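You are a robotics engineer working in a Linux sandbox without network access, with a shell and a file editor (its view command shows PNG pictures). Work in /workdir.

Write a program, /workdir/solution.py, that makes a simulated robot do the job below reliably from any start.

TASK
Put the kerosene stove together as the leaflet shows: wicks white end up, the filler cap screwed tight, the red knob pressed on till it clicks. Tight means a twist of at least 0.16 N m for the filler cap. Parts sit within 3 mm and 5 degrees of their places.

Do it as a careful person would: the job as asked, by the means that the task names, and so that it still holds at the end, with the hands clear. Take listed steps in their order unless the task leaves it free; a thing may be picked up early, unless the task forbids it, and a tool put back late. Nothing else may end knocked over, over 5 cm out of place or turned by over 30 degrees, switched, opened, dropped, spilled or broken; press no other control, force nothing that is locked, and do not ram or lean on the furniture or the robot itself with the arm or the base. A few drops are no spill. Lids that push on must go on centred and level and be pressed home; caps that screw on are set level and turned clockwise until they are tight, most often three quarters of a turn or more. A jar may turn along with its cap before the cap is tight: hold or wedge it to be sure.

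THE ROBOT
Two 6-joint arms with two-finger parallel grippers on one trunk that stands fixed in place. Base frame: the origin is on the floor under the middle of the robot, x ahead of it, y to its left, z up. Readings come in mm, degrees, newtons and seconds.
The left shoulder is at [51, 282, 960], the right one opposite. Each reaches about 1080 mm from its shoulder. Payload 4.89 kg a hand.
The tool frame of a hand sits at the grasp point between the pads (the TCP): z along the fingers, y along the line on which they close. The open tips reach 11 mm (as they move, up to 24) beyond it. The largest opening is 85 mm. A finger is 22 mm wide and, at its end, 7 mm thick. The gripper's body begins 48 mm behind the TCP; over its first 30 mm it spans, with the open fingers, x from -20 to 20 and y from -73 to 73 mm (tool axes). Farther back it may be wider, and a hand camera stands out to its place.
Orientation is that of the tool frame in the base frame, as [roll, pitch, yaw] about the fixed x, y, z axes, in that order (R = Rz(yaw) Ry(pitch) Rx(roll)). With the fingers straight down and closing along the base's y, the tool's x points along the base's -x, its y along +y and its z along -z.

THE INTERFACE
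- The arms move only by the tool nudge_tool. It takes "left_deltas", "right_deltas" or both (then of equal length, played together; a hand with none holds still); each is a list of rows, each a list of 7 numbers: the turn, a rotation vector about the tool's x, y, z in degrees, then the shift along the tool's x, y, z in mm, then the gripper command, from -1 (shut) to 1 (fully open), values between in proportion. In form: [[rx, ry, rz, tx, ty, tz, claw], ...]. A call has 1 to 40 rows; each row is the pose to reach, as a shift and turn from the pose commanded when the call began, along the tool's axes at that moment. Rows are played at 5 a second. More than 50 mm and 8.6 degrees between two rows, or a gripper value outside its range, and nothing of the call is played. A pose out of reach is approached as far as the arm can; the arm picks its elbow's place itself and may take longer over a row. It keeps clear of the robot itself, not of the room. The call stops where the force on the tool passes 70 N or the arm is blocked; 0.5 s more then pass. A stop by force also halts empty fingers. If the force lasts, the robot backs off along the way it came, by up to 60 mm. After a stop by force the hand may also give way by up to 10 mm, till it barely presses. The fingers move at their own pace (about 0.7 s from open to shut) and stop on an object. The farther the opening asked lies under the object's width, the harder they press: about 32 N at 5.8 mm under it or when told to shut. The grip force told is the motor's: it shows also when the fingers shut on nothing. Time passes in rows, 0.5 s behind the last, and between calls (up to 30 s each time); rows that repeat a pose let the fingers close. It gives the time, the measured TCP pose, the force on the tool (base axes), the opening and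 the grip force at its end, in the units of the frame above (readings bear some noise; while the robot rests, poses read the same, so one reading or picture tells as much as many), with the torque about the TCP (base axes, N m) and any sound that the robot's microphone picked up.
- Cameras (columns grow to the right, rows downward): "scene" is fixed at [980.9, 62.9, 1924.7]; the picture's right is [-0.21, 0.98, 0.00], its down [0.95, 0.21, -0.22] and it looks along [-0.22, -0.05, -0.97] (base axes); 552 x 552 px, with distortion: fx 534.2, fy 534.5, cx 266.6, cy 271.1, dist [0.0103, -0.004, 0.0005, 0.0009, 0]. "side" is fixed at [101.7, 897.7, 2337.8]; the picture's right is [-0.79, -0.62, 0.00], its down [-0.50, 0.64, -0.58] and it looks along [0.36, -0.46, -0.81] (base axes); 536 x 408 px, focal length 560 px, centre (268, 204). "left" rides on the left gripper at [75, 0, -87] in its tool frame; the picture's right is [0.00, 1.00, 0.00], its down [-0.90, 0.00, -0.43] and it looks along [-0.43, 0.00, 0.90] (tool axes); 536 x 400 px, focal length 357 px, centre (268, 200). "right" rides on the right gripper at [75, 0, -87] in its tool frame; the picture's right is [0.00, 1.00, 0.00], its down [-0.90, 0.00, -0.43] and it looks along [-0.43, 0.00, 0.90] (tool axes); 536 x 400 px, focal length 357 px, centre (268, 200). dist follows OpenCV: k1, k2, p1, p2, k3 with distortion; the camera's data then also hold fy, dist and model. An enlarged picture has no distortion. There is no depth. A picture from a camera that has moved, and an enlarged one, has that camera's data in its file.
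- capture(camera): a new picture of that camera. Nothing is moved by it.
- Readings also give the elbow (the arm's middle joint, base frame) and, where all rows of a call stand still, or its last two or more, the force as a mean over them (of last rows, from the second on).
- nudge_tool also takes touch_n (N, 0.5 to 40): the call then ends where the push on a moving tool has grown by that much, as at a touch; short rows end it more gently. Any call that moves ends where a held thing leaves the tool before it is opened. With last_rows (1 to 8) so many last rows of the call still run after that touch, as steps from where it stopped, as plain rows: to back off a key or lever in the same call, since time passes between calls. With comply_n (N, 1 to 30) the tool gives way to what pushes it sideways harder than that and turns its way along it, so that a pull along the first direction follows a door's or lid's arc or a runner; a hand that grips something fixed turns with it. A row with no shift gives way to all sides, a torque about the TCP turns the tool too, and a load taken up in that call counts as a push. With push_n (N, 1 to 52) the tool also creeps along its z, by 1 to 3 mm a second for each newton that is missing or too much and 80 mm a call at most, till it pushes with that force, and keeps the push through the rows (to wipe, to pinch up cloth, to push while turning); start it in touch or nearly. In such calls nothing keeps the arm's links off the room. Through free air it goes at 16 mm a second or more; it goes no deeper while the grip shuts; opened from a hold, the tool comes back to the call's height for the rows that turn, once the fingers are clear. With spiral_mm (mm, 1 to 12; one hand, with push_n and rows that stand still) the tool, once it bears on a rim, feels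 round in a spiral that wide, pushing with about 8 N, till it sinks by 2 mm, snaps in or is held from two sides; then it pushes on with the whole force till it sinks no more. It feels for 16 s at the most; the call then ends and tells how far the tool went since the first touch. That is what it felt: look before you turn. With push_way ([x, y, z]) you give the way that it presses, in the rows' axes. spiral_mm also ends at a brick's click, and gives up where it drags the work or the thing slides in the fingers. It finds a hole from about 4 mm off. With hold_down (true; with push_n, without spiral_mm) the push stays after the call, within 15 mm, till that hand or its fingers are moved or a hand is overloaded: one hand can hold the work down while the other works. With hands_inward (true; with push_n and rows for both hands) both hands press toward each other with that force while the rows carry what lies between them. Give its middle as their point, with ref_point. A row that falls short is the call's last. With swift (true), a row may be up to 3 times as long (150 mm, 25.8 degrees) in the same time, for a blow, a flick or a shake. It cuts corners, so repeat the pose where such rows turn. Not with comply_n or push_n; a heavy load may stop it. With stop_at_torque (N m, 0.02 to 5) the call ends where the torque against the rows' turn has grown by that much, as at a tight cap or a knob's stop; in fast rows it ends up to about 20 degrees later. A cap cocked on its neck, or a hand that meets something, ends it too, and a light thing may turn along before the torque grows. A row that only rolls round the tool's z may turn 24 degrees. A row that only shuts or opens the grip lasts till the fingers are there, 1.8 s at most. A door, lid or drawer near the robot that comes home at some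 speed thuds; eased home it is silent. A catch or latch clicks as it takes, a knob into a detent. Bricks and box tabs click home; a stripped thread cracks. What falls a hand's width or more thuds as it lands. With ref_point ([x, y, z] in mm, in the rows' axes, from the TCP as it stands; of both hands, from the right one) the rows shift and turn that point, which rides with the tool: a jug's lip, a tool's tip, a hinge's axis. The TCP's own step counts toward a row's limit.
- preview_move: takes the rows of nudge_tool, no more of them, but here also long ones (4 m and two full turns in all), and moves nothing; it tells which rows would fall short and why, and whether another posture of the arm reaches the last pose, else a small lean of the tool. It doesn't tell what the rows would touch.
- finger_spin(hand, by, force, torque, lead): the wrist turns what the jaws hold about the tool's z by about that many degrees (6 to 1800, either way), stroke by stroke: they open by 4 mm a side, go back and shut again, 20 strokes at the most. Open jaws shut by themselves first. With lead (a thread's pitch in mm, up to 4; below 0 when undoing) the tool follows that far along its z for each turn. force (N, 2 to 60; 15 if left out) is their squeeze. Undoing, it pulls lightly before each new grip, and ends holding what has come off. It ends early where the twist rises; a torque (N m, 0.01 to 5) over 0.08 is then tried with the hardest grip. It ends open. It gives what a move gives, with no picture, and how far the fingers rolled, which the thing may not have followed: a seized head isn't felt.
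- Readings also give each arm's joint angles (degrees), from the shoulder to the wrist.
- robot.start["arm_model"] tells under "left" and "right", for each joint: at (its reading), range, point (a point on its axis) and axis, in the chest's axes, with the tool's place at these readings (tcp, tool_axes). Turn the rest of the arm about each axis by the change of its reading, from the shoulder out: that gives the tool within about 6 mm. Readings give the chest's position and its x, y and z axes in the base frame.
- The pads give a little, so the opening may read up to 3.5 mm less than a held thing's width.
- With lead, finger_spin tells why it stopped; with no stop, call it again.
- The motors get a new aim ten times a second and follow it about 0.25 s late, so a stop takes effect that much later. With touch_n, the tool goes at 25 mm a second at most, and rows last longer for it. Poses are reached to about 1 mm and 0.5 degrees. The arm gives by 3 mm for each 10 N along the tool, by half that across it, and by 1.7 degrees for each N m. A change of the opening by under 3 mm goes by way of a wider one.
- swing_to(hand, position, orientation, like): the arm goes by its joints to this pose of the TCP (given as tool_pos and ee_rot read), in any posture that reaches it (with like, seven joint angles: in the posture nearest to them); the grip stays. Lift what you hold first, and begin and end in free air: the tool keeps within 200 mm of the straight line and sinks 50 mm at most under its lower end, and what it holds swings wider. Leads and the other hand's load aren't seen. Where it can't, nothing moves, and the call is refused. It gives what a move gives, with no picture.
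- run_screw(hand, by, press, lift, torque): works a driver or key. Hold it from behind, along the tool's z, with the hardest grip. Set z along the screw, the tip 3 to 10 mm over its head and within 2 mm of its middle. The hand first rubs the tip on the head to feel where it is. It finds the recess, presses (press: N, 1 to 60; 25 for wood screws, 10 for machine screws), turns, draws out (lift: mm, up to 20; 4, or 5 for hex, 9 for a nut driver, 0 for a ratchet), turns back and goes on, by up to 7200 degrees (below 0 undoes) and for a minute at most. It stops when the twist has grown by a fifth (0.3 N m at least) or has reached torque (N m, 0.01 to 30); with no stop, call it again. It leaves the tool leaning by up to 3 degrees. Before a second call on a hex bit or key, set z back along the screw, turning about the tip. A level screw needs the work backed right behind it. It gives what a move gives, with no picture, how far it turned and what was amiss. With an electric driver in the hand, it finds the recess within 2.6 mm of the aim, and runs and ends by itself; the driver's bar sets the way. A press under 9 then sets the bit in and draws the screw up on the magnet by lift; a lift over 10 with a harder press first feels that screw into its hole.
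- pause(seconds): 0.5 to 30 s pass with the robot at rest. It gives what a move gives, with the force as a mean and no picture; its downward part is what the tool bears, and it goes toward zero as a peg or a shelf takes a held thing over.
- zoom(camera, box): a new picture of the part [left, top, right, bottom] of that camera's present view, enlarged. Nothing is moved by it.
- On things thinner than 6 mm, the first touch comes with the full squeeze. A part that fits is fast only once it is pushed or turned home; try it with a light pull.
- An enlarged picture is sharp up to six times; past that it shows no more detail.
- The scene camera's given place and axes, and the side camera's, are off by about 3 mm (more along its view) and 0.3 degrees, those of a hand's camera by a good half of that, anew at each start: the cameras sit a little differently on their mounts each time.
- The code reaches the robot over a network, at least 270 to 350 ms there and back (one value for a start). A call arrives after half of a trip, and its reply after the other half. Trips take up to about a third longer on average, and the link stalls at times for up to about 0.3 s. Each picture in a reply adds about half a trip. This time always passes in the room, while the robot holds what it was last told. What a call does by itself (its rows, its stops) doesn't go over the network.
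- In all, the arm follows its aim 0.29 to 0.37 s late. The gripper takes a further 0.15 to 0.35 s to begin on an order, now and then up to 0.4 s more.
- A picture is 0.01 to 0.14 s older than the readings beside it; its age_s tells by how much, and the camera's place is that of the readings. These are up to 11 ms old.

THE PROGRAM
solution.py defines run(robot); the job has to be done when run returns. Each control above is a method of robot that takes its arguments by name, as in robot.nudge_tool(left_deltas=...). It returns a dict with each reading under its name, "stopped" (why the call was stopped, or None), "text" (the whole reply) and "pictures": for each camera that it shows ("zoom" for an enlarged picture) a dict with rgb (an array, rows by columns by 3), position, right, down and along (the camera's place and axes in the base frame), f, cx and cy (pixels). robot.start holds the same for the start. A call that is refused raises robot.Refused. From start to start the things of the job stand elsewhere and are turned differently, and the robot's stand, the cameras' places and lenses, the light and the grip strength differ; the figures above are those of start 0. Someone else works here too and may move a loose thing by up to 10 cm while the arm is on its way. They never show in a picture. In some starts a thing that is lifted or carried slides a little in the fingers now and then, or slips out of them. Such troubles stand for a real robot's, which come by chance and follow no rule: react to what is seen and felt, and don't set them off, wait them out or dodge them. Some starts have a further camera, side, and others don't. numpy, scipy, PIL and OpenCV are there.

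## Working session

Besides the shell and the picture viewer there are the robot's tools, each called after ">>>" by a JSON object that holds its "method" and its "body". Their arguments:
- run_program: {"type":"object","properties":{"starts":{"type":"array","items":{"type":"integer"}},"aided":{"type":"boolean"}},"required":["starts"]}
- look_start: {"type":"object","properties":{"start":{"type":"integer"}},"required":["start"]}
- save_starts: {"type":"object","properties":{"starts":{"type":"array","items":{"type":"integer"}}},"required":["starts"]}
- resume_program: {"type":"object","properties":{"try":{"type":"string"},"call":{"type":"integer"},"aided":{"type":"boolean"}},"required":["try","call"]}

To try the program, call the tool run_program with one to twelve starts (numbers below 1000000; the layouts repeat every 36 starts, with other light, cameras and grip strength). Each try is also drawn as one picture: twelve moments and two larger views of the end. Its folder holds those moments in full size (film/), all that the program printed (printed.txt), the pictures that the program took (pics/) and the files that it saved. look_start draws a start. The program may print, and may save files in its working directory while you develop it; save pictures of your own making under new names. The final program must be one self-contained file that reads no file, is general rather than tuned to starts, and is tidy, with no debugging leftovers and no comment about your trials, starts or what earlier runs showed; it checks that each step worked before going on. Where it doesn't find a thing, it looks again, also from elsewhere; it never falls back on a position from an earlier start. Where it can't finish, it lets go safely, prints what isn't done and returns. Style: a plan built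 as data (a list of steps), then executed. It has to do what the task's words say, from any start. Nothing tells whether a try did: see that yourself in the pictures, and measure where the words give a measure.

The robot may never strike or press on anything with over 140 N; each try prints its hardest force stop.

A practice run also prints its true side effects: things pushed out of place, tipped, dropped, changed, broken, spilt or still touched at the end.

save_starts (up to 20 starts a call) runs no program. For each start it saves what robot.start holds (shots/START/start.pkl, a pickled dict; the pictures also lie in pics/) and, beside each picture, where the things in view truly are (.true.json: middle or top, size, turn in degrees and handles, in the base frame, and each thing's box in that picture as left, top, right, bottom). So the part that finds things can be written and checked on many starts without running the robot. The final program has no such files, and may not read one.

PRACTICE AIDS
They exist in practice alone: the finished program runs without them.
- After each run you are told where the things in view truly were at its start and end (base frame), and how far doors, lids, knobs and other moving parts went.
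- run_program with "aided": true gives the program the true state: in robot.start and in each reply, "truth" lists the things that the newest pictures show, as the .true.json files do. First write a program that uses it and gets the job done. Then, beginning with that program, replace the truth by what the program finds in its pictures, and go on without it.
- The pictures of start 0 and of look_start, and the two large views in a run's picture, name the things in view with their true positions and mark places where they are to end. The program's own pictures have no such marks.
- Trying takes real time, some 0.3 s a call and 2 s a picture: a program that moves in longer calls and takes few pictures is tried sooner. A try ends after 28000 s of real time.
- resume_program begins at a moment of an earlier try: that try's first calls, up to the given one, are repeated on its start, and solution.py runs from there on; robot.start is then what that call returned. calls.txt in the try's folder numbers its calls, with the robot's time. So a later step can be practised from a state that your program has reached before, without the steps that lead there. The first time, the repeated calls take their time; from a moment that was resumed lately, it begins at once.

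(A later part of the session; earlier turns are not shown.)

```bash
cd /workdir; python dev/stat.py 29 700
```

```text
029_start20 32 N !put wick 8 in: the wick slipped out of the fingers; left 8 in; !found wick on wick block [ 808 -279  765] lean 1 to 138 
029_start21 22 N !put wick 5 in: the wick is not where it was expected; !found wick on wick block [ 728 -230  765] lean 1 to 129 
029_start22 28 N !set the inner chimney on: the fingers met something above the inner chimney
029_start23 34 N 
029_start24 23 N 
029_start25 20 N !set the heat shield on: the heat shield is not where it was expected; BIG(post True slid [ 2.3 -0.3 11.1] turn [-0. -0.3 0. ])
029_start36 30 N !press the red knob on: the red knob is not where it was expected; spiral(1 in); F13(1 in); !put wick 2 in: the wick slipped out of the fingers; left 2 in; !found wick on None [ 619 -244  742] lean 85 to 91 ; !put wick 6 in: the flame spreader seems to have been moved; left 6 in; !put wick 6 in: the wick slipped out of the fingers; !found wick on None [ 687 -197  760] lean 85 to 166 ; !put wick 7 in: the fingers met something above the wick; !put wick 7 in: the fingers met something above the wick; BIG(inner chimney True slid [ 0. 0. 11.9] turn [ 0.3 0. -0. ]); left spreader on; !set the flame spreader on: the flame spreader slipped out of the fingers; !set the outer chimney on: the outer ch
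029_start37 37 N !bring the tank within reach: the tank is not where it was expected; spiral(7 in)
029_start40 35 N !put wick 7 in: the wick slipped out of the fingers; left 7 in; !found wick on None [ 714 -290  761] lean 92 to -61 ; BIG(flame spreader True slid [ 0.3 -0.2 5.8] turn [-1.6 0.6 0.2]); !lay the pan support on: the pan support is not where it was expected; left support on; !lay the pan support on: the pan support slipped out of the fingers; left support on; !lay the pan support on: the pan support slipped out of the fingers
029_start42 44 N !calibrate the hand cameras: the tank is not where it was expected; F13(hand cameras); spiral(3 in)
029_start45 25 N left chimney on; !set the outer chimney on: the outer chimney slipped out of the fingers; !set the outer chimney on: the outer chimney is not where it was expected; BIG(post True slid [0.5 0.3 9.9] turn [ 0.2 -0.4 0. ])
029_start48 31 N spiral(6 in)
SITS max xy,z,lean: {'red knob': [1.2, 1.0, 1.8], 'filler cap': [1.2, 1.0, 4.4], 'wick': [1.6, 0.4, 2.1], 'inner chimney': [1.0, 0.3, 0.4], 'flame spreader': [1.8, 0.6, 1.4], 'outer chimney': [1.2, 1.1, 0.7], 'heat shield': [1.3, 0.3, 0.3], 'post': [3.1, 1.1, 1.3], 'pan support': [1.0, 0.7, 0.2]}
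support min/5%: {'tank': (0.0, 0.53), 'red knob': (0.1, 0.69), 'inner chimney': (0.04, 0.74), 'filler cap': (0.56, 0.65), 'wick': (0.0, 0.22), 'wick block': (0.75, 0.87), 'flame spreader': (0.33, 0.55), 'heat shield': (0.43, 0.76), 'pan support': (0.05, 0.66), 'post block': (0.72, 0.97), 'outer chimney': (0.02, 0.52), 'post': (0.62, 0.75)}
```

```bash
cd /workdir; cat src/p1_parts.py
```

```text
"""Puts the kerosene stove together in the order of its leaflet.

The fixed camera shows roughly where the parts are. The hand cameras, calibrated on the stove
itself, measure each part before it is gripped, in the hand, and again on its seat.
Lengths are in mm, angles in degrees, forces in N.
"""
import re
from dataclasses import dataclass, field
from functools import lru_cache
from typing import Callable

import cv2
import numpy as np
from scipy.ndimage import map_coordinates
from scipy.optimize import least_squares
from scipy.spatial.distance import cdist
from scipy.spatial.transform import Rotation

UP = np.array([0.0, 0.0, 1.0])
TABLE = 740.0       # height of the table top
SIDE_ROOM = 750.0   # how far to either side a hand may go
TILE = 120.0        # side of the squares in which the table is searched for a lost thing


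class Trouble(Exception):
    """A step did not go as planned; it may be tried again."""


class Missing(Exception):
    """A thing is found by none of the cameras."""


# ------------------------------------------------------------------------------------ geometry

def rotation(vector):
    return Rotation.from_rotvec(vector, degrees=True).as_matrix()


def rotation_vector(matrix):
    return Rotation.from_matrix(matrix).as_rotvec(degrees=True)


def polar(radius, angle, z=0.0):
    angle = np.radians(angle)
    return np.stack(np.broadcast_arrays(radius * np.cos(angle), radius * np.sin(angle), z), -1)


def bearing(vector):
    return float(np.degrees(np.arctan2(vector[1], vector[0])))


def wrap(angle):
    return (angle + 180.0) % 360.0 - 180.0


def flat(vector):
    """Length of a vector as seen from above."""
    return np.hypot(vector[..., 0], vector[..., 1])


def unit(vector):
    return vector / np.maximum(np.linalg.norm(vector, axis=-1, keepdims=True), 1e-9)


def from_line(points, a, b):
    """How far points lie from the line a-b, as seen from above."""
    span = (b - a)[:2]
    share = np.clip((points - a)[..., :2] @ span / max(span @ span, 1e-6), 0, 1)
    return flat(points - a - share[..., None] * (b - a))


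@dataclass(frozen=True)
class Pose:
    p: np.ndarray
    R: np.ndarray = field(default_factory=lambda: np.eye(3))

    def __call__(self, points):
        return self.p + np.asarray(points, float) @ self.R.T

    def __matmul__(self, other):
        return Pose(self(other.p), self.R @ other.R)

    def inverse(self):
        return Pose(-self.p @ self.R, self.R.T)

    def shifted(self, by):
        return Pose(self.p + by, self.R)

    def towards(self, other, share):
        swing = rotation(share * rotation_vector(self.R.T @ other.R))
        return Pose(self.p + share * (other.p - self.p), self.R @ swing)

    @property
    def yaw(self):
        return bearing(self.R[:, 0])

    @property
    def lean(self):
        return float(np.degrees(np.arccos(np.clip(self.R[2, 2], -1, 1))))


def standing(place, yaw=0.0):
    return Pose(np.array(place, float), rotation(yaw * UP))


def on_table(pose):
    return standing([*pose.p[:2], TABLE], pose.yaw)


# ------------------------------------------------------------------------------ the parts' shapes
# Each part has its own frame: the origin in the middle of its foot, z along its axis.

ORIGIN = np.zeros(3)
SPINDLE = polar(101.0, 0.0)
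NECK = polar(101.0, -90.0)
SOCKETS = polar(102.0, 45.0 + 90.0 * np.arange(4))
WICK_HOLES = polar(39.0, 22.5 + 45.0 * np.arange(8))
WICK_STORE = [np.array([x, y, 5.0]) for y in (-19, 19) for x in (-54, -18, 18, 54)]
POST_STORE = [np.array([x, 0.0, 5.0]) for x in (-69, -23, 23, 69)]


@dataclass(frozen=True)
class Solid:
    """An upright prism: all that lies between two radii from the line a-b."""
    outer: float
    bottom: float
    top: float
    inner: float = 0.0
    a: np.ndarray = field(default_factory=ORIGIN.copy)
    b: np.ndarray = None

    def ends(self):
        return np.array([self.a, self.a if self.b is None else self.b])

    def points(self):
        rims = [polar(self.outer, np.arange(0, 360, 15.0), z) for z in (self.bottom, self.top)]
        return np.vstack([rim + end for rim in rims for end in self.ends()])

    def beside(self, points, pose):
        """How far points lie to the side of it, as seen from above."""
        return from_line(points, *pose(self.ends() + [[0, 0, self.bottom], [0, 0, self.top]])) - self.outer

    def clearance(self, points):
        """How far points, given in its frame, are from it. Room beyond its ends counts threefold."""
        radius, z = from_line(points, *self.ends()), points[:, 2]
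        return np.max([radius - self.outer, self.inner - radius, 3 * (z - self.top), 3 * (self.bottom - z)], 0)

    def summit(self, pose):
        return pose(self.points())[:, 2].max()

    def covers(self, eye, points, margin):
        """Which points it hides from the eye, if it is wider by the margin (all in its frame)."""
        rays = points - eye + 1e-6
        levels = np.array([[self.bottom + 1.0], [self.top - 1.0]])
        enter, leave = np.sort(np.clip((levels - eye[2]) / rays[:, 2], 0, 1), 0)[..., None]
        a, b = self.ends()
        centres = np.linspace(a, b, int(flat(b - a) / self.outer) + 1)[:, None]
        first, span = (eye + enter * rays - centres)[..., :2], ((leave - enter) * rays)[:, :2]
        share = np.clip(-(first * span).sum(-1) / np.maximum((span * span).sum(-1), 1e-9), 0, 1)
        nearest, farthest = flat(first + share[..., None] * span), np.maximum(flat(first), flat(first + span))
        crosses = (nearest < self.outer + margin) & (farthest > self.inner - margin)
        return crosses.any(0) & (leave > enter)[:, 0]


def arc(eye, radius, z, side, span, centre=ORIGIN):
    """Part of a level circle: near to an eye above it (1) or far from it (-1); from below, the reverse."""
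    count = int(np.clip(np.radians(span) * radius / 1.2, 8, 36))
    middle = bearing((eye - centre) * (side if eye[2] > z else -side))
    return centre + polar(radius, middle + np.linspace(-span, span, count), z)


def circle(radius, z, centre=ORIGIN):
    return centre + polar(radius, np.linspace(0, 360, int(np.clip(3 * radius, 14, 64)), False), z)


def line(a, b, count=12):
    return np.linspace(a, b, count)


def flanks(eye, radius, bottom, top, centre=ORIGIN, count=12):
    """The two straight edges that an upright cylinder shows to the eye."""
    spread = np.degrees(np.arccos(min(radius / max(flat(eye - centre), 1e-6), 1.0)))
    feet = centre + polar(radius, bearing(eye - centre) + np.array([-spread, spread]))
    return [line(foot + bottom * UP, foot + top * UP, count) for foot in feet]


def tank_outline(eye):
    curves = [circle(4.29, 100.3, hole) for hole in WICK_HOLES]
    for socket in SOCKETS:
        curves += [circle(6.16, 105.0, socket), arc(eye, 10.0, 104.6, -1, 80, socket),
                   arc(eye, 10.2, 75.7, 1, 60, socket), *flanks(eye, 10.2, 79, 101, socket, 6)]
    return curves + [circle(49.25, 100.3), arc(eye, 71.5, 83.0, -1, 80), arc(eye, 71.5, 75.0, 1, 70),
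                     arc(eye, 124.4, 73.7, -1, 80), arc(eye, 124.1, 0.0, 1, 60),
                     arc(eye, 24.1, 106.2, -1, 80), arc(eye, 11.9, 75.5, 1, 80, NECK),
                     arc(eye, 7.7, 75.0, 1, 70, SPINDLE)]


def knob_outline(eye):
    return [arc(eye, 13.0, 17.3, -1, 80), arc(eye, 12.5, 17.3, 1, 60), arc(eye, 13.1, 0.0, 1, 65),
            *flanks(eye, 13.3, 3, 12, count=6)]


def cap_outline(eye):
    return [arc(eye, 14.0, 14.5, -1, 80), arc(eye, 13.3, 14.0, 1, 60), arc(eye, 14.1, 0.0, 1, 65),
            *flanks(eye, 14.1, 3, 11, count=6)]


def wick_outline(eye):
    return [arc(eye, 3.15, 42.1, -1, 65), arc(eye, 3.9, 30.4, 1, 60), arc(eye, 3.4, 0.0, 1, 55),
            *flanks(eye, 3.9, 3, 28), *flanks(eye, 3.8, 32, 38, count=5)]


def post_outline(eye):
    point = [line(low[0], high[0], 4) for low, high in zip(flanks(eye, 3.6, 140, 141), flanks(eye, 1.2, 145, 146))]
    return [arc(eye, 5.8, 135.3, 1, 70), arc(eye, 5.2, 0.0, 1, 55), *point,
            *flanks(eye, 5.95, 3, 132, count=24)]


def spreader_outline(eye):
    return [arc(eye, 30.7, 11.8, -1, 85), arc(eye, 30.7, 7.8, 1, 80), arc(eye, 6.8, 11.8, 1, 65),
            arc(eye, 6.9, 26.1, -1, 65), *flanks(eye, 6.8, 14, 24, count=5)]


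def tube_outline(radius, height):
    def outline(eye):
        return [arc(eye, radius + 0.4, height - 0.8, -1, 85), arc(eye, radius - 2.7, height + 0.2, 1, 80),
                arc(eye, radius - 0.3, 0.0, 1, 60), *flanks(eye, radius, 6, height - 8)]
    return outline


def ring_outline(eye):
    curves = [arc(eye, 118.0, 5.0, -1, 85), arc(eye, 118.0, 0.0, 1, 85), arc(eye, 84.2, 5.0, 1, 85),
              arc(eye, 84.2, 0.0, -1, 85)]
    for hole, angle in zip(SOCKETS, range(0, 360, 90)):
        along, across = polar(1.0, angle), polar(2.75, angle + 90)
        across = across * np.sign(across @ eye)
        curves += [arc(eye, 4.5, 5.0, 1, 80, hole),
                   line(60 * along - across + 21.1 * UP, 78 * along - across + 21.1 * UP, 6),
                   line(60 * along + across + 6.0 * UP, 78 * along + across + 6.0 * UP, 6)]
    return curves


def block_outline(length, width, height):
    def outline(eye):
        corners = np.array([[1, 1], [-1, 1], [-1, -1], [1, -1], [1, 1]]) * [length / 2, width / 2]
        curves = []
        for a, b in zip(corners, corners[1:]):
            z = 0.0 if (eye[:2] - a) @ (a + b) > 0 else height
            curves.append(line([*(0.9 * a + 0.1 * b), z], [*(0.1 * a + 0.9 * b), z], 16))
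        return curves
    return outline


# Tints are weights on the logarithms of red, green and blue; a part stands out from the table by 1.
GREEN, RED, BRASS = np.array([-4, 4, 0]), np.array([1.6, -1.6, 0]), np.array([0, 1.8, -1.8])
WOOD, DARK, SLATE = np.array([3, 0, -3]), np.full(3, -0.7), np.array([0, -6, 6])


def probes(tint, radius, z, beside, heights, count=20):
    """Points on a circle that bear the tint, each with points beside it that show the table."""
    return [(tint, polar(radius, angle, z), [polar(beside, angle, height) for height in heights])
            for angle in np.linspace(0, 360, count, False) + 9]


def tube_probes(tint, radius, height):
    return (probes(tint, radius, height / 2, radius + 5, (0, height), 28)
            + probes(tint, radius, height / 2, radius - 6, (0, height), 10))


def block_probes(length, width, height):
    edge = [(u, v) for u in np.linspace(-1, 1, 6) for v in (-1, 1)]
    edge += [(u, v) for u in (-1, 1) for v in (-0.6, 0, 0.6)]
    return [(WOOD, np.array([u * (length / 2 - 4), v * (width / 2 - 4), height]),
             [np.array([u * (length / 2 + 5), v * (width / 2 + 5), z]) for z in (0, height)])
            for u, v in edge]


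@dataclass(frozen=True)
class Grip:
    """How a part is held."""
    tips: float             # height of the finger tips over its foot
    width: float            # opening while it is held
    approach: float         # opening on the way to it
    release: float          # opening that lets it go
    tilts: tuple            # leans of the tool that may be used
    floor: float = -np.inf  # height over its foot that the corners of the tips must clear
    ahead: float = 0.0      # how far the middle of the pads lies beyond its axis
    aside: float = 0.0      # how far from its axis the pinch lies, along the line of closing


@dataclass(frozen=True, eq=False)
class Kind:
    name: str
    solids: list
    outline: Callable
    probes: list = ()
    symmetry: float = 0.0   # turn after which it looks the same; 0 for round things
    grip: Grip = None

    @property
    def radius(self):
        return max(solid.outer + flat(solid.ends()).max() for solid in self.solids)

    @property
    def height(self):
        return max(solid.top for solid in self.solids)

    @property
    def size(self):
        return max(self.radius, self.height / 2)

    @property
    def middle(self):
        return self.height / 2 * UP

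    def points(self):
        return np.vstack([solid.points() for solid in self.solids])

    def turned(self, pose, turn):
        """The pose after a turn about the part's middle."""
        return Pose(pose(self.middle) - turn @ pose.R @ self.middle, turn @ pose.R)

    def lying(self, place, heading):
        """The pose in which it lies on that place with its top towards the heading."""
        upright = standing(place + self.radius * UP - self.middle, heading)
        return self.turned(upright, rotation(polar(90.0, heading + 90)))


ANY_TILT = (0, 8, 15, 22, 29, 36, 43, 50)
ROD_TILTS = (0, 8, 15, 22, 29, 36, 43, -43, 50, -50, 57, -57)
ALL_TILTS = (0, *(side * tilt for tilt in (15, 22, 29, 36, 43, 50, 57, 75, 90) for side in (1, -1)))
TANK = Kind('tank',
            [Solid(124, 0, 75), Solid(71, 73, 84), Solid(49.5, 82, 100), Solid(24.5, 98, 108),
             Solid(4, 73, 94, a=SPINDLE), Solid(10, 73, 90, a=NECK),
             *(Solid(10, 73, 105, a=socket) for socket in SOCKETS)],
            tank_outline,
            probes(GREEN, 115, 75, 130, (0, 75)) + probes(GREEN, 80, 75, 64, (85,))
            + [(BRASS, NECK + polar(4, a, 89), [NECK + polar(19, a, 76)]) for a in range(0, 360, 45)],
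            360, Grip(99, 48.1, 62, 62, ANY_TILT[:7], floor=97.5, ahead=6))
KNOB = Kind('red knob', [Solid(13.4, 0, 18)], knob_outline, probes(RED, 8, 15, 19, (0, 18), 12),
            0, Grip(5, 26.9, 45, 42, ANY_TILT[:5], floor=0.5))
CAP = Kind('filler cap', [Solid(14.4, 0, 15)], cap_outline, probes(BRASS, 9, 13, 20, (0, 16), 12),
           0, Grip(4, 28.6, 47, 44, (0,), floor=0.5))
WICK = Kind('wick', [Solid(4, 0, 42)], wick_outline, grip=Grip(28, 8.0, 22, 17, ROD_TILTS))
POST = Kind('post', [Solid(6, 0, 146)], post_outline, grip=Grip(119, 11.4, 28, 24, ROD_TILTS))
INNER = Kind('inner chimney', [Solid(28, 0, 75, 25)], tube_outline(28, 75),
             tube_probes(DARK, 26.5, 75), 0, Grip(55, 55.2, 75, 70, ANY_TILT[:7]))
SPREADER = Kind('flame spreader', [Solid(31, 0, 11), Solid(6.5, 11, 27)], spreader_outline,
                probes(DARK, 26, 11, 36, (11,), 14) + probes(SLATE, 18, 11, 38, (11,), 14),
                0, Grip(14, 13.2, 32, 28, ANY_TILT[:5], floor=11.5))
OUTER = Kind('outer chimney', [Solid(53, 0, 95, 50)], tube_outline(53, 95),
             tube_probes(DARK, 51.5, 95), 0, Grip(78, 4.1, 16, 10, ANY_TILT[:5], aside=51.5))
SHIELD = Kind('heat shield', [Solid(75.5, 0, 110, 72.5)], tube_outline(75.5, 110),
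              tube_probes(GREEN, 74, 110), 0, Grip(91, 3.6, 16, 11, ANY_TILT[:5], aside=74))
RING = Kind('pan support',
            [Solid(118, 0, 4.7, 84),
             *(Solid(2.5, 4.7, 21.5, a=polar(54, a), b=polar(116, a)) for a in range(0, 360, 90))],
            ring_outline,
            probes(DARK, 113, 5, 123, (0,)) + probes(SLATE, 92, 5, 76, (0,))
            + [(DARK, polar(r, a, 14), [polar(r, a + 14, 0), polar(r, a - 14, 0)])
               for a in range(0, 360, 90) for r in (60, 68, 76)],
            90, Grip(7, 65.7, 85, 80, ANY_TILT[:4], floor=5.5, aside=83))
WICK_BLOCK = Kind('wick block', [Solid(40, 0, 17, a=polar(-46, 0), b=polar(46, 0))],
                  block_outline(145, 75, 17), block_probes(145, 75, 17), 180)
POST_BLOCK = Kind('post block', [Solid(32, 0, 30, a=polar(-74, 0), b=polar(74, 0))],
                  block_outline(190, 60, 30), block_probes(190, 60, 30), 180)
RODS, TUBES = (WICK, POST), (INNER, OUTER, SHIELD)


class Thing:
    """A part or a block, and what is known of its whereabouts."""

    def __init__(self, kind, place=None, on=None):
        self.kind = kind
        self.on = on                # the block, the tank or the arm that bears it; None if it is loose
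        self.place = place          # its pose in the frame of what bears it
        self.lost = place is None
        self.source = None          # what bore it, and where, before it was last gripped
        self.seat = None            # the seat that it was picked for

    @property
    def pose(self):
        return self.on.pose @ self.place if self.on else self.place

    @property
    def held(self):
        return self.on is not None and not isinstance(self.on, Thing)

    @property
    def known(self):
        return not self.lost and (self.on is None or self.held or self.on.known)

    @property
    def stands(self):
        """Whether it stands flat on the table."""
        return self.on is None and self.place.lean < 4 and abs(self.place.p[2] - TABLE) < 3

    @property
    def astray(self):
        """Whether it lies or leans where it fell."""
        return self.on is None and not self.stands

    @property
    def middle(self):
        return self.pose(self.kind.middle)

    def points(self):
        return self.pose(self.kind.points())

    def note(self, pose, on):
        self.on, self.place = on, on.pose.inverse() @ pose if on else pose

    def room(self, points):
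        """How far points lie from its footprint."""
        return self.kind.solids[0].beside(points, self.pose)

    def covers(self, eye, points, margin):
        inward = self.pose.inverse()
        eye, points = inward(eye), inward(points)
        return np.any([solid.covers(eye, points, margin) for solid in self.kind.solids], 0)
```

```bash
cd /workdir; cat src/p2_sight.py
```

```text
# ------------------------------------------------------------------------------------- pictures

class View:
    """One picture and the camera that took it."""

    def __init__(self, picture, arm=None):
        self.rgb, self.arm = picture['rgb'], arm
        u, _, vt = np.linalg.svd(np.array([picture['right'], picture['down'], picture['along']]).T)
        self.told = Pose(np.array(picture['position'], float), u @ vt)
        self.focal = np.array([picture['f'], picture.get('fy', picture['f'])])
        self.centre = np.array([picture['cx'], picture['cy']]) - 0.5
        self.distortion = picture.get('dist')
        self.size = np.array(self.rgb.shape[1::-1])
        self.hidden = np.zeros(self.rgb.shape[:2], np.uint8)
        self.tones = cv2.GaussianBlur(np.sqrt(self.rgb.astype(np.float32) + 4) * 16, (0, 0), 0.7)
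        self.slack = 0.35 if arm and arm.calibrated else 0.8        # how far an outline may be off
        self.fields = {}

    @property
    def camera(self):
        return self.told.shifted(-self.arm.bias) @ self.arm.mount_error if self.arm else self.told

    def project(self, points, camera=None):
        camera = camera or self.camera
        local = (points - camera.p) @ camera.R
        xy = local[..., :2] / np.maximum(local[..., 2:], 1.0)
        if self.distortion is not None:
            k1, k2, p1, p2, k3 = self.distortion
            x, y = np.moveaxis(np.clip(xy, -1.5, 1.5), -1, 0)
            r2 = x * x + y * y
            gain = 1 + r2 * (k1 + r2 * (k2 + r2 * k3))
            xy = np.stack([x * gain + 2 * p1 * x * y + p2 * (r2 + 2 * x * x),
                           y * gain + p1 * (r2 + 2 * y * y) + 2 * p2 * x * y], -1)
        return self.centre + self.focal * xy

    def scale(self, point):
        """Pixels to the mm at that point."""
        return self.focal[0] / np.linalg.norm(point - self.told.p)

    def at(self, image, pixels):
        spot = np.clip(np.round(pixels).astype(int), 0, self.size - 1)
        return image[spot[..., 1], spot[..., 0]]

    def shows(self, pixels):
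        return np.all((pixels > 3) & (pixels < self.size - 4), -1) & (self.at(self.hidden, pixels) == 0)

    def hide(self, bodies):
        """Marks what these convex bodies cover."""
        for corners in bodies:
            if self.camera.inverse()(corners)[:, 2].min() > 20:
                hull = cv2.convexHull(self.project(corners).astype(np.int32))
                cv2.fillConvexPoly(self.hidden, hull, 1)
                cv2.polylines(self.hidden, [hull], True, 1, 5)

    def edge_field(self, blur):
        """For each pixel a complex number: twice the angle of its edge, near 1 in size if clear."""
        blur = max(round(2 * blur) / 2, 0.5)
        if blur not in self.fields:
            tones = cv2.GaussianBlur(self.tones, (0, 0), blur)
            gx, gy = (cv2.Sobel(tones, cv2.CV_32F, *order, scale=0.125) for order in ((1, 0), (0, 1)))
            edges = ((gx + 1j * gy) ** 2).sum(-1) / ((gx ** 2 + gy ** 2).sum(-1) + 16 / (1 + blur ** 2))
            edges[[0, -1]] = edges[:, [0, -1]] = 0
            self.fields[blur] = edges
        return np.where(self.hidden, 0, self.fields[blur])

    def nearest_edges(self, pixels, normals, reach):
        """Offsets along the normals to the clearest edges within reach, and which were found."""
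        steps = np.arange(-reach - 1, reach + 1.01, 0.25)
        rays = pixels[:, None] + steps[:, None] * normals[:, None]
        tones = np.stack([map_coordinates(self.tones[..., channel], [rays[..., 1], rays[..., 0]],
                                          order=1, mode='nearest') for channel in range(3)], -1)
        slope, steps = np.linalg.norm(tones[:, 4:] - tones[:, :-4], axis=-1), steps[2:-2]
        peak = (slope[:, 1:-1] >= slope[:, :-2]) & (slope[:, 1:-1] > slope[:, 2:])
        merit = peak * slope[:, 1:-1] * np.exp(-(steps[1:-1] / reach) ** 2)
        best, rows = merit.argmax(1) + 1, np.arange(len(pixels))
        before, top, after = (slope[rows, best + k] for k in (-1, 0, 1))
        offsets = steps[best] + 0.125 * (before - after) / np.minimum(before - 2 * top + after, -1e-6)
        return offsets, (merit.max(1) > 0) & (top > 2.5)


def moved(pose, motion, pivot):
    """The pose after a shift (first three) and a turn about the pivot (last three)."""
    turn = rotation(motion[3:])
    return Pose(pivot + turn @ (pose.p - pivot) + motion[:3], turn @ pose.R)


def lattice(**ranges):
    """All motions on a grid, from (reach, step) for any of x, y, z, rx, ry, rz."""
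    axes = [np.arange(-reach, reach + step / 2, step)
            for reach, step in (ranges.get(name, (0, 1)) for name in ('x', 'y', 'z', 'rx', 'ry', 'rz'))]
    return np.stack(np.meshgrid(*axes, indexing='ij'), -1).reshape(-1, 6)


def shifts(frame, **ranges):
    """All shifts on a grid along the axes of a frame."""
    return lattice(**ranges) @ np.kron(np.eye(2), frame.R.T)


class Match:
    """Lays the outline of a part over pictures of it, in which other things may cover it."""

    def __init__(self, kind, views, others=()):
        self.kind, self.views, self.others = kind, views, others

    def traces(self, pose):
        """For each view: the outline's visible points, their pixels and their normals there."""
        for view in self.views:
            eye = view.camera.p
            curves = self.kind.outline(pose.inverse()(eye))
            points = np.vstack(curves)
            ahead = points + 0.1 * unit(np.vstack([np.gradient(curve, axis=0) for curve in curves]))
            pixels = view.project(pose(points))
            normals = unit(view.project(pose(ahead)) - pixels)[:, ::-1] * [1, -1]
            seen = view.shows(pixels) & ~Thing(self.kind, pose).covers(eye, pose(points), -1.0)
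            for other in self.others:
                seen &= ~other.covers(eye, pose(points), 0.8)
            if seen.sum() > 5:
                yield view, points[seen], pixels[seen], normals[seen]

    def scores(self, pose, motions, pivot, tolerance):
        """For each motion, how well the moved outline lies on edges (up to 1)."""
        turns, total, count = rotation(motions[:, 3:]).transpose(0, 2, 1), np.zeros(len(motions)), 0
        for view, points, _, normals in self.traces(pose):
            edges = view.edge_field(tolerance * view.scale(pose.p))
            for some in (slice(k, k + 500) for k in range(0, len(motions), 500)):
                places = (pose(points) - pivot) @ turns[some] + (pivot + motions[some, None, :3])
                total[some] += (view.at(edges, view.project(places)) @ (normals @ [1, -1j]) ** 2).real
            count += len(points)
        return total / max(count, 20)

    def search(self, poses, motions, pivot, tolerance):
        """The best that the motions make of any of the poses."""
        scores = np.array([self.scores(pose, motions, pivot, tolerance) for pose in poses])
        start, motion = np.unravel_index(scores.argmax(), scores.shape)
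        return moved(poses[start], motions[motion], pivot)

    def merit(self, pose, tolerance):
        return self.scores(pose, lattice(), pose.p, tolerance)[0]

    def roam(self, poses):
        """The best that a random search, narrowing in rounds, makes of any of the poses."""
        kind, random = self.kind, np.random.default_rng(0)
        turn = np.degrees(1 / max(kind.size, 30))
        for spread, keep in ((8.0, 16), (4.0, 8), (2.0, 4), (1.0, 1)):
            motions = np.vstack([np.zeros(6), random.normal(0, spread * np.repeat([1, turn], 3), (3000, 6))])
            tolerance = 0.4 + spread / 4
            poses = [self.search([pose], motions, pose(kind.middle), tolerance) for pose in poses]
            poses = sorted(poses, key=lambda pose: -self.merit(pose, tolerance))[:keep]
        return poses[0]

    def tint(self, tint, points):
        """How strong a tint is at these points."""
        return np.mean([np.median(np.log(view.at(view.tones, view.project(points))) @ tint) for view in self.views])

    def extent(self, pose):
        """How many points of the outline are in sight."""
        return sum(len(points) for _, points, _, _ in self.traces(pose))

    def sightings(self, pose, reach):
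        """The edges found within so many mm of the outline."""
        found = []
        for view, points, pixels, normals in self.traces(pose):
            offsets, good = view.nearest_edges(pixels, normals, max(1.5, reach * view.scale(pose.p)))
            found.append((view, points[good], (pixels + offsets[:, None] * normals)[good], normals[good]))
        return found

    @staticmethod
    def misses(pose, sightings):
        return np.concatenate([np.zeros(0)] + [((view.project(pose(points)) - pixels) * normals).sum(1)
                                               for view, points, pixels, normals in sightings])

    def refine(self, pose, freedom, pivot, reaches=(2.0, 1.0, 0.6)):
        """Fits the pose; freedom tells how far it may be off in each of the six motions."""
        basis = np.diag(np.array(freedom, float))
        basis = basis[basis.any(1)]
        amounts = np.zeros(len(basis))
        for reach in reaches:
            sightings = self.sightings(moved(pose, amounts @ basis, pivot), reach)
            amounts = least_squares(
                lambda x: np.append(self.misses(moved(pose, x @ basis, pivot), sightings), 0.7 * x),
                amounts, loss='cauchy', f_scale=max(reach, 0.5), max_nfev=15).x
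        return moved(pose, amounts @ basis, pivot)

    def support(self, pose):
        """The share of the visible outline that lies on an edge of the right direction."""
        hits = []
        for view, _, pixels, normals in self.traces(pose):
            slack = max(0.8, view.slack * view.scale(pose.p))
            offsets, good = view.nearest_edges(pixels, normals, 2 * slack)
            edges = view.at(view.edge_field(0.8), pixels + offsets[:, None] * normals)
            aligned = (edges * (normals @ [1, -1j]) ** 2).real > 0.6 * np.abs(edges)
            hits += list(good & aligned & (np.abs(offsets) < slack))
        return sum(hits) / max(len(hits), 20)

    def fit_standing(self, pose, reach, turns=(0,)):
        """Fits a thing that stands flat on the table, up to so far from where it is expected."""
        turn, poses = 4 if self.kind.symmetry else 0, [pose @ standing(ORIGIN, yaw) for yaw in turns]
        pose = self.search(poses, lattice(x=(reach, 1.5), y=(reach, 1.5), rz=(turn, 1)), pose.p, 1.0)
        pose = self.search([pose], lattice(x=(3, 0.5), y=(3, 0.5), rz=(turn / 4, 0.5)), pose.p, 0.4)
        return self.refine(pose, (3, 3, 0, 0, 0, turn / 2), pose.p, (1.5, 1.0, 0.6))

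    def fit_stored(self, pose):
        """Fits a wick or a post that leans in its hole."""
        lean = np.degrees(6 / self.kind.height)
        pose = self.search([pose], lattice(rx=(lean, lean / 8), ry=(lean, lean / 8)), pose.p, 0.7)
        return self.refine(pose, (0.5, 0.5, 0, 2, 2, 0), pose.p, (1.2, 0.6))

    def best(self, *poses):
        """The pose that lies best on the edges; the first one unless another is clearly better."""
        return poses[np.argmax([self.support(pose) + 0.03 * (pose is poses[0]) for pose in poses])]

    def polish(self, pose, pivot):
        """Fits all freedoms from near by. A rod is also tried along its length, which its flanks do not tell."""
        freedom = (3, 3, 3, 3, 3, 2 if self.kind.symmetry or pose.lean > 20 else 0)
        pose = self.refine(pose, freedom, pivot, (1.5, 0.8, 0.5))
        if self.kind not in RODS:
            return pose
        along = self.search([pose], shifts(pose, z=(20, 0.5)), pivot, 0.5)
        return self.best(pose, self.refine(along, freedom, pivot, (0.8, 0.5)))

    def fit_across(self, pose):
        """Fits a part to a single picture, which tells little of its distance if it is thin."""
        pose = self.search([pose], shifts(self.views[0].camera, x=(3, 0.5), y=(3, 0.5)), pose.p, 0.5)
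        freedom = np.repeat([self.kind.radius / 25, 0.3], 3)
        return self.refine(pose, freedom, pose(self.kind.middle), (1.2, 0.8))

    def fit_free(self, pose, pivot):
        """Fits all freedoms of a part. If it is not near the pose, it may have slid, swung or rolled."""
        lean = np.degrees(1.5 / max(self.kind.height, self.kind.radius, 30))
        fit = self.polish(pose, pivot)
        if self.support(fit) < 0.72:
            motions = lattice(x=(3, 1.5), y=(3, 1.5), z=(12, 1.5), rx=(5 * lean, lean), ry=(5 * lean, lean))
            fit = self.best(fit, self.polish(self.search([pose], motions, pivot, 1.0), pivot))
        if self.support(fit) < 0.62:
            lower = [pose.shifted(-z * UP) for z in np.linspace(0, min(self.kind.size, 30), 6)]
            fit = self.best(fit, self.polish(self.roam([fit, *lower]), pivot))
        return fit

    def brass_end(self, pose):
        """How much more like brass a wick's foot looks than its top."""
        return self.tint(BRASS, pose(line(3 * UP, 10 * UP))) - self.tint(BRASS, pose(line(32 * UP, 39 * UP)))

    def right_way_round(self, pose):
        """Fits a part both ways round, and tells which end is its top."""
        kind = self.kind

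        def likelihood(option):
            if kind in TUBES:
                return option.R[2, 2] - 0.3 * option.R[0, 2]
            return self.support(option) + (self.brass_end(option) if kind is WICK else 0.1 * option.R[2, 2])

        options = (pose, kind.turned(pose, rotation(180 * pose.R[:, 1])))
        return max((self.polish(option, option(kind.middle)) for option in options), key=likelihood)


class Survey:
    """The table as a picture shows it from above, for finding things by their tints."""
    STEP, BORDER = 2.0, 70

    def __init__(self, view):
        self.view, self.layers = view, {}
        self.logs = np.log(view.rgb.astype(np.float32) + 6)
        self.xs, self.ys = np.arange(420, 1320, self.STEP), np.arange(-860, 800, self.STEP)
        self.grid = np.stack(np.meshgrid(self.xs, self.ys, TABLE, indexing='ij'), -1)[:, :, 0]
        top = self.rectified(0)
        middle = (np.abs(self.grid[..., 0] - 870) < 200) & (np.abs(self.grid[..., 1]) < 480)
        self.colour = np.nanmedian(top[middle], 0)
        self.edge = max(self.near_edge(top[:, np.abs(self.ys - y) < 200]) for y in (-200, 200))

    def rectified(self, z):
        pixels = self.view.project(self.grid + z * UP).astype(np.float32)
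        return cv2.remap(self.logs, pixels[..., 0], pixels[..., 1], cv2.INTER_LINEAR,
                         borderValue=(np.nan,) * 3)

    def near_edge(self, strip):
        """Where the dark floor gives way to the table."""
        rise = np.nan_to_num(strip[4:, :, 1] - strip[:-4, :, 1])
        return self.xs[2:-2][np.median(rise, 1)[self.xs[2:-2] < 800].argmax()]

    def layer(self, tint, z):
        """How strong the tint is at that height, and how much the colour there is the table's."""
        if (tuple(tint), z) not in self.layers:
            logs = np.nan_to_num(self.rectified(z) - self.colour)
            cast = np.hypot(0.6 * (logs[..., 0] - logs[..., 1]), logs[..., 1] - logs[..., 2])
            bare = np.clip(1.7 - cast / 0.1, 0.4, 1) if tint is not GREEN else np.ones_like(cast)
            self.layers[tuple(tint), z] = logs @ tint.astype(np.float32), bare
        return self.layers[tuple(tint), z]

    def tint_scores(self, kind, yaw, cells):
        """How well the probes of a kind stand out from the table, for each of the cells."""
        def shifted(image, offset):
            steps = np.round(turn @ offset / self.STEP).astype(int)
            return image[tuple(slice(c.start + k, c.stop + k, c.step) for c, k in zip(cells, steps))]

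        total, turn = 0, rotation(yaw * UP)
        for tint, point, beside in kind.probes:
            own, best = shifted(self.layer(tint, point[2])[0], point), -0.5
            for spot in beside:
                other, bare = (shifted(image, spot) for image in self.layer(tint, spot[2]))
                best = np.maximum(best, np.minimum(own - other, 1) * bare)
            total = total + best
        return total / len(kind.probes)

    def candidates(self, kind, others, count):
        """The best places for such a thing on the table, clear of the others, with their scores."""
        whole = [slice(self.BORDER, len(axis) - self.BORDER, 2) for axis in (self.xs, self.ys)]
        places = self.grid[tuple(whole)]
        yaws = np.linspace(0, kind.symmetry, 18 if kind.symmetry == 180 else 1, False)
        score = np.max([self.tint_scores(kind, yaw, whole) for yaw in yaws], 0)
        score[places[..., 0] < self.edge] = -1
        for other in others:
            score[other.room(places) < 0.7 * kind.solids[0].outer] = -1
        for _ in range(count):
            cell = np.unravel_index(score.argmax(), score.shape)
            score[flat(places - places[cell]) < 40] = -1
            near = [slice(c.start + 2 * k - 2, c.start + 2 * k + 3) for c, k in zip(whole, cell)]
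            yaws = np.arange(0, kind.symmetry or 1, 3.0)
            fine = np.array([self.tint_scores(kind, yaw, near) for yaw in yaws])
            weights = np.exp((fine - fine.max()) / 0.02)
            place = np.average(self.grid[tuple(near)].reshape(-1, 3), 0, weights.sum(0).ravel())
            yield float(fine.max()), standing(place, yaws[weights.sum((1, 2)).argmax()])

    def guesses(self, kind, others):
        """Likely places for such a thing, the best first. Tubes have little colour, so outlines count too."""
        found = list(self.candidates(kind, others, 30 if kind is INNER else 8 if kind in TUBES else 2))
        if kind in TUBES:
            match = Match(kind, [self.view])
            fits = [(score, match.search([pose], lattice(x=(32, 2), y=(32, 2)), pose.p, 1.5)) for score, pose in found]
            found = [(min(score, 0.46), pose) for score, pose in found[:1]]
            found += [(min(score + 0.3, match.merit(pose, 1.5)), pose) for score, pose in fits
                      if all(other.room(pose.p) > 0.7 * kind.radius for other in others)]
        return [pose for score, pose in sorted(found, key=lambda entry: -entry[0])[:5] if score > 0.45]
```

```bash
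cd /workdir; cat src/p3_arm.py
```

```text
# ------------------------------------------------------------------------------------- the arms

CAMERA_MOUNT = Pose(np.array([75.0, 0.0, -87.0]),
                    np.array([[0, 1, 0], [-0.9025, 0, -0.4306], [-0.4306, 0, 0.9025]]).T)
PICTURE = np.array([536.0, 400.0])
FOCAL = 357.4
FELL_SHORT = 'it fell short of its aim'


def tool_axes(heading, tilt=0.0):
    """Fingers down but leaning towards the heading, the camera on the side they lean away from."""
    return rotation(heading * UP) @ rotation([0, -tilt, 0]) @ np.diag([-1.0, 1.0, -1.0])


def heading_of(tool):
    return wrap(bearing(tool.R[:, 1]) - 90)


def between(start, goal, share):
    """A tool pose on the way from one to another; the wrist never takes the way round the back."""
    turn = heading_of(goal) - heading_of(start)
    straight = start.towards(Pose(goal.p, rotation(-turn * UP) @ goal.R), share)
    return Pose(straight.p, rotation(share * turn * UP) @ straight.R)


def strides(start, goal, step):
    """How many rows it takes from one tool pose to another, at so many mm a row."""
    return max(np.linalg.norm(goal.p - start.p) / step, np.linalg.norm(rotation_vector(start.R.T @ goal.R)) / 7.5)


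def zoom_box(pixels, size, limit):
    """The part of a picture to enlarge so that it shows these pixels; None if that gains little."""
    low, high = np.clip([pixels.min(0) - 10, pixels.max(0) + 10], 0, size)
    zoom = min(limit, (size / np.maximum(high - low, 1)).min())
    corner = np.clip((low + high - size / zoom) / 2, 0, size - size / zoom)
    return [int(v) for v in (*corner, *(corner + size / zoom))] if zoom > 1.2 else None


def photograph(robot, camera, box=None):
    if box:
        return robot.zoom(camera=camera, box=box)['pictures']['zoom']
    return robot.capture(camera=camera)['pictures'][camera]


def tip_reach(gap):
    """How far the finger tips stand out beyond the tool's grasp point."""
    return float(np.interp(gap, [30, 56, 85], [24, 20, 11]))


def hand_bodies(gap):
    """The hand as convex bodies in its own frame: two pads, two links, the palm, then the rest."""
    half, tip = gap / 2, tip_reach(gap)
    pad = [(half, tip), (half + 7, tip), (half + 7, tip - 6), (half + 14, tip - 13),
           (half + 14, tip - 39), (half, tip - 39)]
    link = [(half + 3, tip - 39), (half + 14, tip - 36), (half + 30, tip - 46),
            (max(63, half + 31), -68), (35, -80), (8, -60)]

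    def box(y, low, high):
        return [(-y, low), (y, low), (y, high), (-y, high)]

    sections = [(np.multiply(shape, (side, 1)), (-width, width))
                for shape, width in ((pad, 11), (link, 19)) for side in (1, -1)]
    sections += [(box(30, -80, -48), (-20, 20)), (box(38, -300, -78), (-38, 38)),
                 (box(16, -120, -80), (66, 101)), (box(12, -126, -100), (38, 66)),
                 (box(20, -124, -82), (-54, -28))]
    return [np.array([[(x, y, z) for y, z in shape] for x in xs], float) for shape, xs in sections]


@lru_cache(maxsize=None)
def hand_points(gap):
    """Points on the hand's surface: those of the pads, and all the others."""
    clouds = []
    for near, far in hand_bodies(gap):
        rim = np.vstack([np.linspace(a, b, int(np.linalg.norm(b - a) / 9) + 1, False)
                         for a, b in zip(near, np.roll(near, 1, 0))])
        depth = far[0] - near[0]
        clouds.append(np.vstack([rim + share * depth for share in np.linspace(0, 1, 4)]))
    return np.vstack(clouds[:2]), np.vstack(clouds[2:])


class Arm:
    """One arm: where it is, where it was told to be, and what it holds."""

    def __init__(self, robot, name):
        self.robot, self.name, self.side = robot, name, 1 if name == 'left' else -1
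        self.base = np.array([60.0, 420.0 * self.side, 960.0])
        self.read(robot.start)
        self.aim, self.gap = self.pose, min(self.opening, 85.0)
        self.biases, self.bias = [], np.zeros(3)
        self.mount_error, self.calibrated = Pose(ORIGIN), False
        self.load, self.reply = None, None

    def read(self, reply):
        angles = reply[f'{self.name}_ee_rot']
        self.pose = Pose(np.array(reply[f'{self.name}_tool_pos'], float),
                         Rotation.from_euler('xyz', angles, degrees=True).as_matrix())
        self.force = np.array(reply[f'{self.name}_force'], float)
        self.opening = float(reply[f'{self.name}_finger_gap'])
        return reply

    def wrist(self, tool):
        """For a tool pose: the heading of the arm's plane, and where the two wrist joints lie."""
        outer = tool([0, 0, -242])
        offset = np.degrees(np.arcsin(min(134 / flat(outer - self.base), 1)))
        heading = bearing(outer - self.base) + self.side * offset
        return heading, outer - 100 * unit(np.cross(tool.R[:, 2], polar(1.0, heading + 90))), outer

    def spare(self, tool):
        """How much of its reach the arm has left with that tool pose."""
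        heading, inner, _ = self.wrist(tool)
        return 817 - np.hypot((inner - self.base) @ polar(1.0, heading), inner[2] - self.base[2])

    def twist(self, tool):
        """How far the last joint is turned from its middle with that tool pose."""
        heading, inner, outer = self.wrist(tool)
        joint = np.degrees(np.arccos(np.clip(unit(inner - outer) @ tool.R[:, 0], -1, 1)))
        return max(joint, abs(heading_of(tool) - heading))

    def wrist_points(self, tool):
        """Points on the underside of the wrist."""
        heading, inner, outer = self.wrist(tool)
        underside = np.vstack([circle(15, -55)[::5], circle(50, -30)[::4]])
        return np.vstack([centre + underside for centre in (outer, inner, inner + polar(110 * self.side, heading + 90))])

    def raised(self, tool, level):
        """The tool pose lifted to that level, or as near to it as the arm reaches."""
        lifts = np.linspace(max(level - tool.p[2], 0), 0, 16)
        return tool.shifted(next((z for z in lifts if self.spare(tool.shifted(z * UP)) > 5), 0) * UP)

    def move(self, *poses, gap=None, step=35.0, rest=1, **guards):
        """Goes through the poses in straight lines. Tells why it stopped early, if it did."""
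        self.gap = self.gap if gap is None else gap
        path, setbacks = [self.aim], 0
        for pose in poses:
            start = path[-1]
            count = int(np.ceil(strides(start, pose, step)))
            path += [start.towards(pose, (k + 1) / count) for k in range(count)]
        path = path[1:] + [path[-1]] * max(rest, len(path) == 1)
        while path:
            stopped = self.play(path[:40], guards)
            if not stopped:
                path = path[40:]
            elif setbacks < 2 and ('left the tool' in stopped or stopped == FELL_SHORT):
                # Word of a slip may come a call late, and a hand that fell short may yet get there.
                path, setbacks = path[np.argmin([strides(self.aim, pose, step) for pose in path]):], setbacks + 1
            else:
                return stopped
        return None

    def play(self, path, guards):
        steps = [self.aim.inverse() @ pose for pose in path]
        rows = [[*map(float, rotation_vector(step.R)), *map(float, step.p), self.gap / 42.5 - 1]
                for step in steps]
        self.reply = self.read(self.robot.nudge_tool(**{f'{self.name}_deltas': rows}, **guards))
        travelled, stopped = np.linalg.norm(path[-1].p - self.aim.p), self.reply['stopped']
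        if not stopped and 'push_n' not in guards and flat(self.pose.p - path[-1].p) > 8:
            stopped, self.aim = FELL_SHORT, self.pose
        elif stopped and list(guards) == ['touch_n'] and 'left the tool' not in stopped:
            way = path[-1].p - self.aim.p
            share = np.clip((self.pose.p - self.aim.p) @ way / max(way @ way, 1e-6), 0, 1)
            self.aim = self.aim.towards(path[-1], share)
        elif stopped or 'push_n' in guards:
            self.aim = self.pose
        elif travelled > 20 and np.linalg.norm(self.force) < 1.8:
            self.aim = path[-1].towards(self.pose, 0.3)
        else:
            self.aim = path[-1]
        if self.load and self.opening < 0.5 * self.load.kind.grip.width:
            thing = self.release()
            thing.lost = True
            raise Trouble(f'the {thing.kind.name} slipped out of the fingers')
        return stopped

    def release(self):
        """Notes that the load is no longer in the hand."""
        thing, self.load = self.load, None
        thing.note(thing.pose, None)
        return thing

    def go(self, *poses, **options):
        """Moves where nothing is expected to be in the way."""
        stopped = self.move(*poses, **options)
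        if stopped:
            raise Trouble(f'the {self.name} hand was stopped on its way: {stopped}')

    def rise(self, by, **options):
        return self.move(self.aim.shifted(by * UP), **options)

    def spin(self, by, **options):
        """Turns what is held along a thread. Tells how far, and whether the torque asked for was reached."""
        lead = 1.5 if by > 0 else -1.5
        self.reply = self.read(self.robot.finger_spin(hand=self.name, by=by, force=20, lead=lead, **options))
        self.aim, self.gap = self.pose, self.opening
        rolled = re.search(r'rolled: (-?[\d.]+)', self.reply['text'])
        return float(rolled[1]) if rolled else by, 'torque asked' in self.reply['text']

    def hears(self, *sounds):
        return any(sound in self.reply['text'] for sound in sounds)

    def correct(self, target):
        """Moves by as much as the tool is off the target, whatever its load makes it sag."""
        turn = target.R @ self.pose.R.T
        self.go(Pose(self.aim.p + target.p - self.pose.p, turn @ self.aim.R), step=8)

    def look(self, points=None):
        """A picture from the hand's camera, enlarged to these points if any are given."""
        box = None
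        if points is not None:
            local = (self.pose @ CAMERA_MOUNT).inverse()(points)
            box = zoom_box(PICTURE / 2 + FOCAL * local[:, :2] / np.maximum(local[:, 2:], 30), PICTURE, 4)
        view = View(photograph(self.robot, self.name, box), self)
        if not self.calibrated:
            self.biases.append(view.told.p - self.pose(CAMERA_MOUNT.p))
            self.bias = np.mean(self.biases, 0)
        self.pose = view.told.shifted(-self.bias) @ CAMERA_MOUNT.inverse()
        view.hide(self.bodies()[:5])
        return view

    def bodies(self):
        return [self.pose(body.reshape(-1, 3)) for body in hand_bodies(self.opening)]

    def viewpoint(self, point, distance, offset, tilt):
        """The tool pose that faces the camera to a point, as nearly from that side and lean as it can."""
        options = []
        for turn in range(-80, 81, 5):
            for lean in range(tilt, 51, 5):
                axes = tool_axes(bearing(point - self.base) + turn, lean)
                tool = Pose(point - axes @ CAMERA_MOUNT([0, 0, distance]), axes)
                lack = max(15 - self.spare(tool), 0) + max(abs(tool([0, 0, -240])[1]) + 90 - SIDE_ROOM, 0)
                options.append((10 * lack + abs(turn - offset) + 1.2 * (lean - tilt), tool))
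        return min(options, key=lambda option: option[0])[1]

    def parking(self):
        return Pose(np.array([400.0, 330.0 * self.side, 1040.0]), tool_axes(0))


# ------------------------------------------------------------------------------ planning a grasp

def holds(thing, tilts):
    """Tool poses, in the part's frame, that hold it."""
    kind, grip = thing.kind, thing.kind.grip
    for tilt in tilts:
        sine, cosine = np.sin(np.radians(abs(tilt))), np.cos(np.radians(tilt))
        ahead, height = grip.ahead, max(grip.tips, grip.floor + 1 + 11 * sine)
        if grip.aside:
            # A wall is pinched only so deep that the links behind the pads pass over its rim.
            depth = min(kind.height - height, 42 * cosine - 20 * sine - 3)
            if depth < 3:
                continue
            ahead, height = (depth + 11 * sine) * sine / cosine / 2, kind.height - depth
        elif lies(thing.pose):
            # The corners of the pads stay above what it lies on.
            ahead = min(ahead, kind.radius - 0.8 - 11 * cosine)
        axes = tool_axes(0, tilt)
        for aside in {grip.aside, -grip.aside}:
            tips = np.array([ahead if tilt >= 0 else -ahead, aside, height])
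            yield tilt, Pose(tips - tip_reach(grip.width) * axes[:, 2], axes)


def lies(pose):
    return pose.lean > 70


def way_off(pose):
    """The direction in which the fingers come off a part in that pose."""
    return unit(UP + pose.R[:, 2]) if pose.lean > 20 else UP


def equals(kind, pose):
    """The poses of a part that differ only by a turn that does not matter to a grip or a seat."""
    first = bearing(pose.R[2]) if pose.lean > 10 and not kind.symmetry else 0
    return [pose @ standing(ORIGIN, first + yaw) for yaw in range(0, 360, 90 if kind is RING else 10)]


class Clutter:
    """What the hand has to keep clear of."""

    def __init__(self, things):
        self.solids = [(thing, thing.pose, solid, solid.summit(thing.pose))
                       for thing in things for solid in thing.kind.solids]

    def crowding(self, arm, tool, gap, target):
        """A cost for all that the hand comes near to. Only the pads may be at the target or graze a thing."""
        pads, others = (tool(points) for points in hand_points(gap))
        others = np.vstack([others, arm.wrist_points(tool)])
        rooms = [(3 * (others[:, 2].min() - TABLE), 0), (SIDE_ROOM - np.abs(others[:, 1]).max(), 0)]
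        for thing, pose, solid, top in self.solids:
            for points, least in [(others, 0), (pads, -4)][:1 if thing is target else 2]:
                points = points[points[:, 2] < top + 4]
                if len(points):
                    rooms.append((solid.clearance(pose.inverse()(points)).min(), least))
        rooms, least = np.array(rooms).T
        return (1.5 * np.maximum(10 - rooms, 0) + 40 * (rooms < 1) + 200 * (rooms < least)).sum()

    def headroom(self, points, margin):
        """How far these points have to rise to pass over everything within the margin."""
        needs = [TABLE + 12 - points[:, 2].min()]
        for _, pose, solid, top in self.solids:
            low = points[points[:, 2] < top + 150]
            over = low[solid.beside(low, pose) < margin]
            if len(over):
                needs.append(top + 14 - over[:, 2].min())
        return max(needs)

    def best_tool(self, arm, frames, hold, gap, target, lift):
        """Of these equal poses of a part, the one that the arm holds best: (cost, tool pose)."""
        options = []
        for tool in (frame @ hold for frame in frames):
            if tool.lean > 118 and abs(heading_of(tool)) < 165:
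                spare, twist = min(arm.spare(tool), arm.spare(tool.shifted(lift * UP))), arm.twist(tool)
                if spare > 3 and twist < 150:
                    strain = 0.08 * twist + 0.3 * max(twist - 60, 0) + 0.4 * max(25 - spare, 0)
                    options.append((strain + 300 * max(abs(tool.R[2, 1]) - 0.09, 0), tool))
        best = (np.inf, None)
        for cost, tool in sorted(options, key=lambda option: option[0]):
            if cost < best[0]:
                best = min(best, (cost + self.crowding(arm, tool, gap, target), tool), key=lambda o: o[0])
        return best
```

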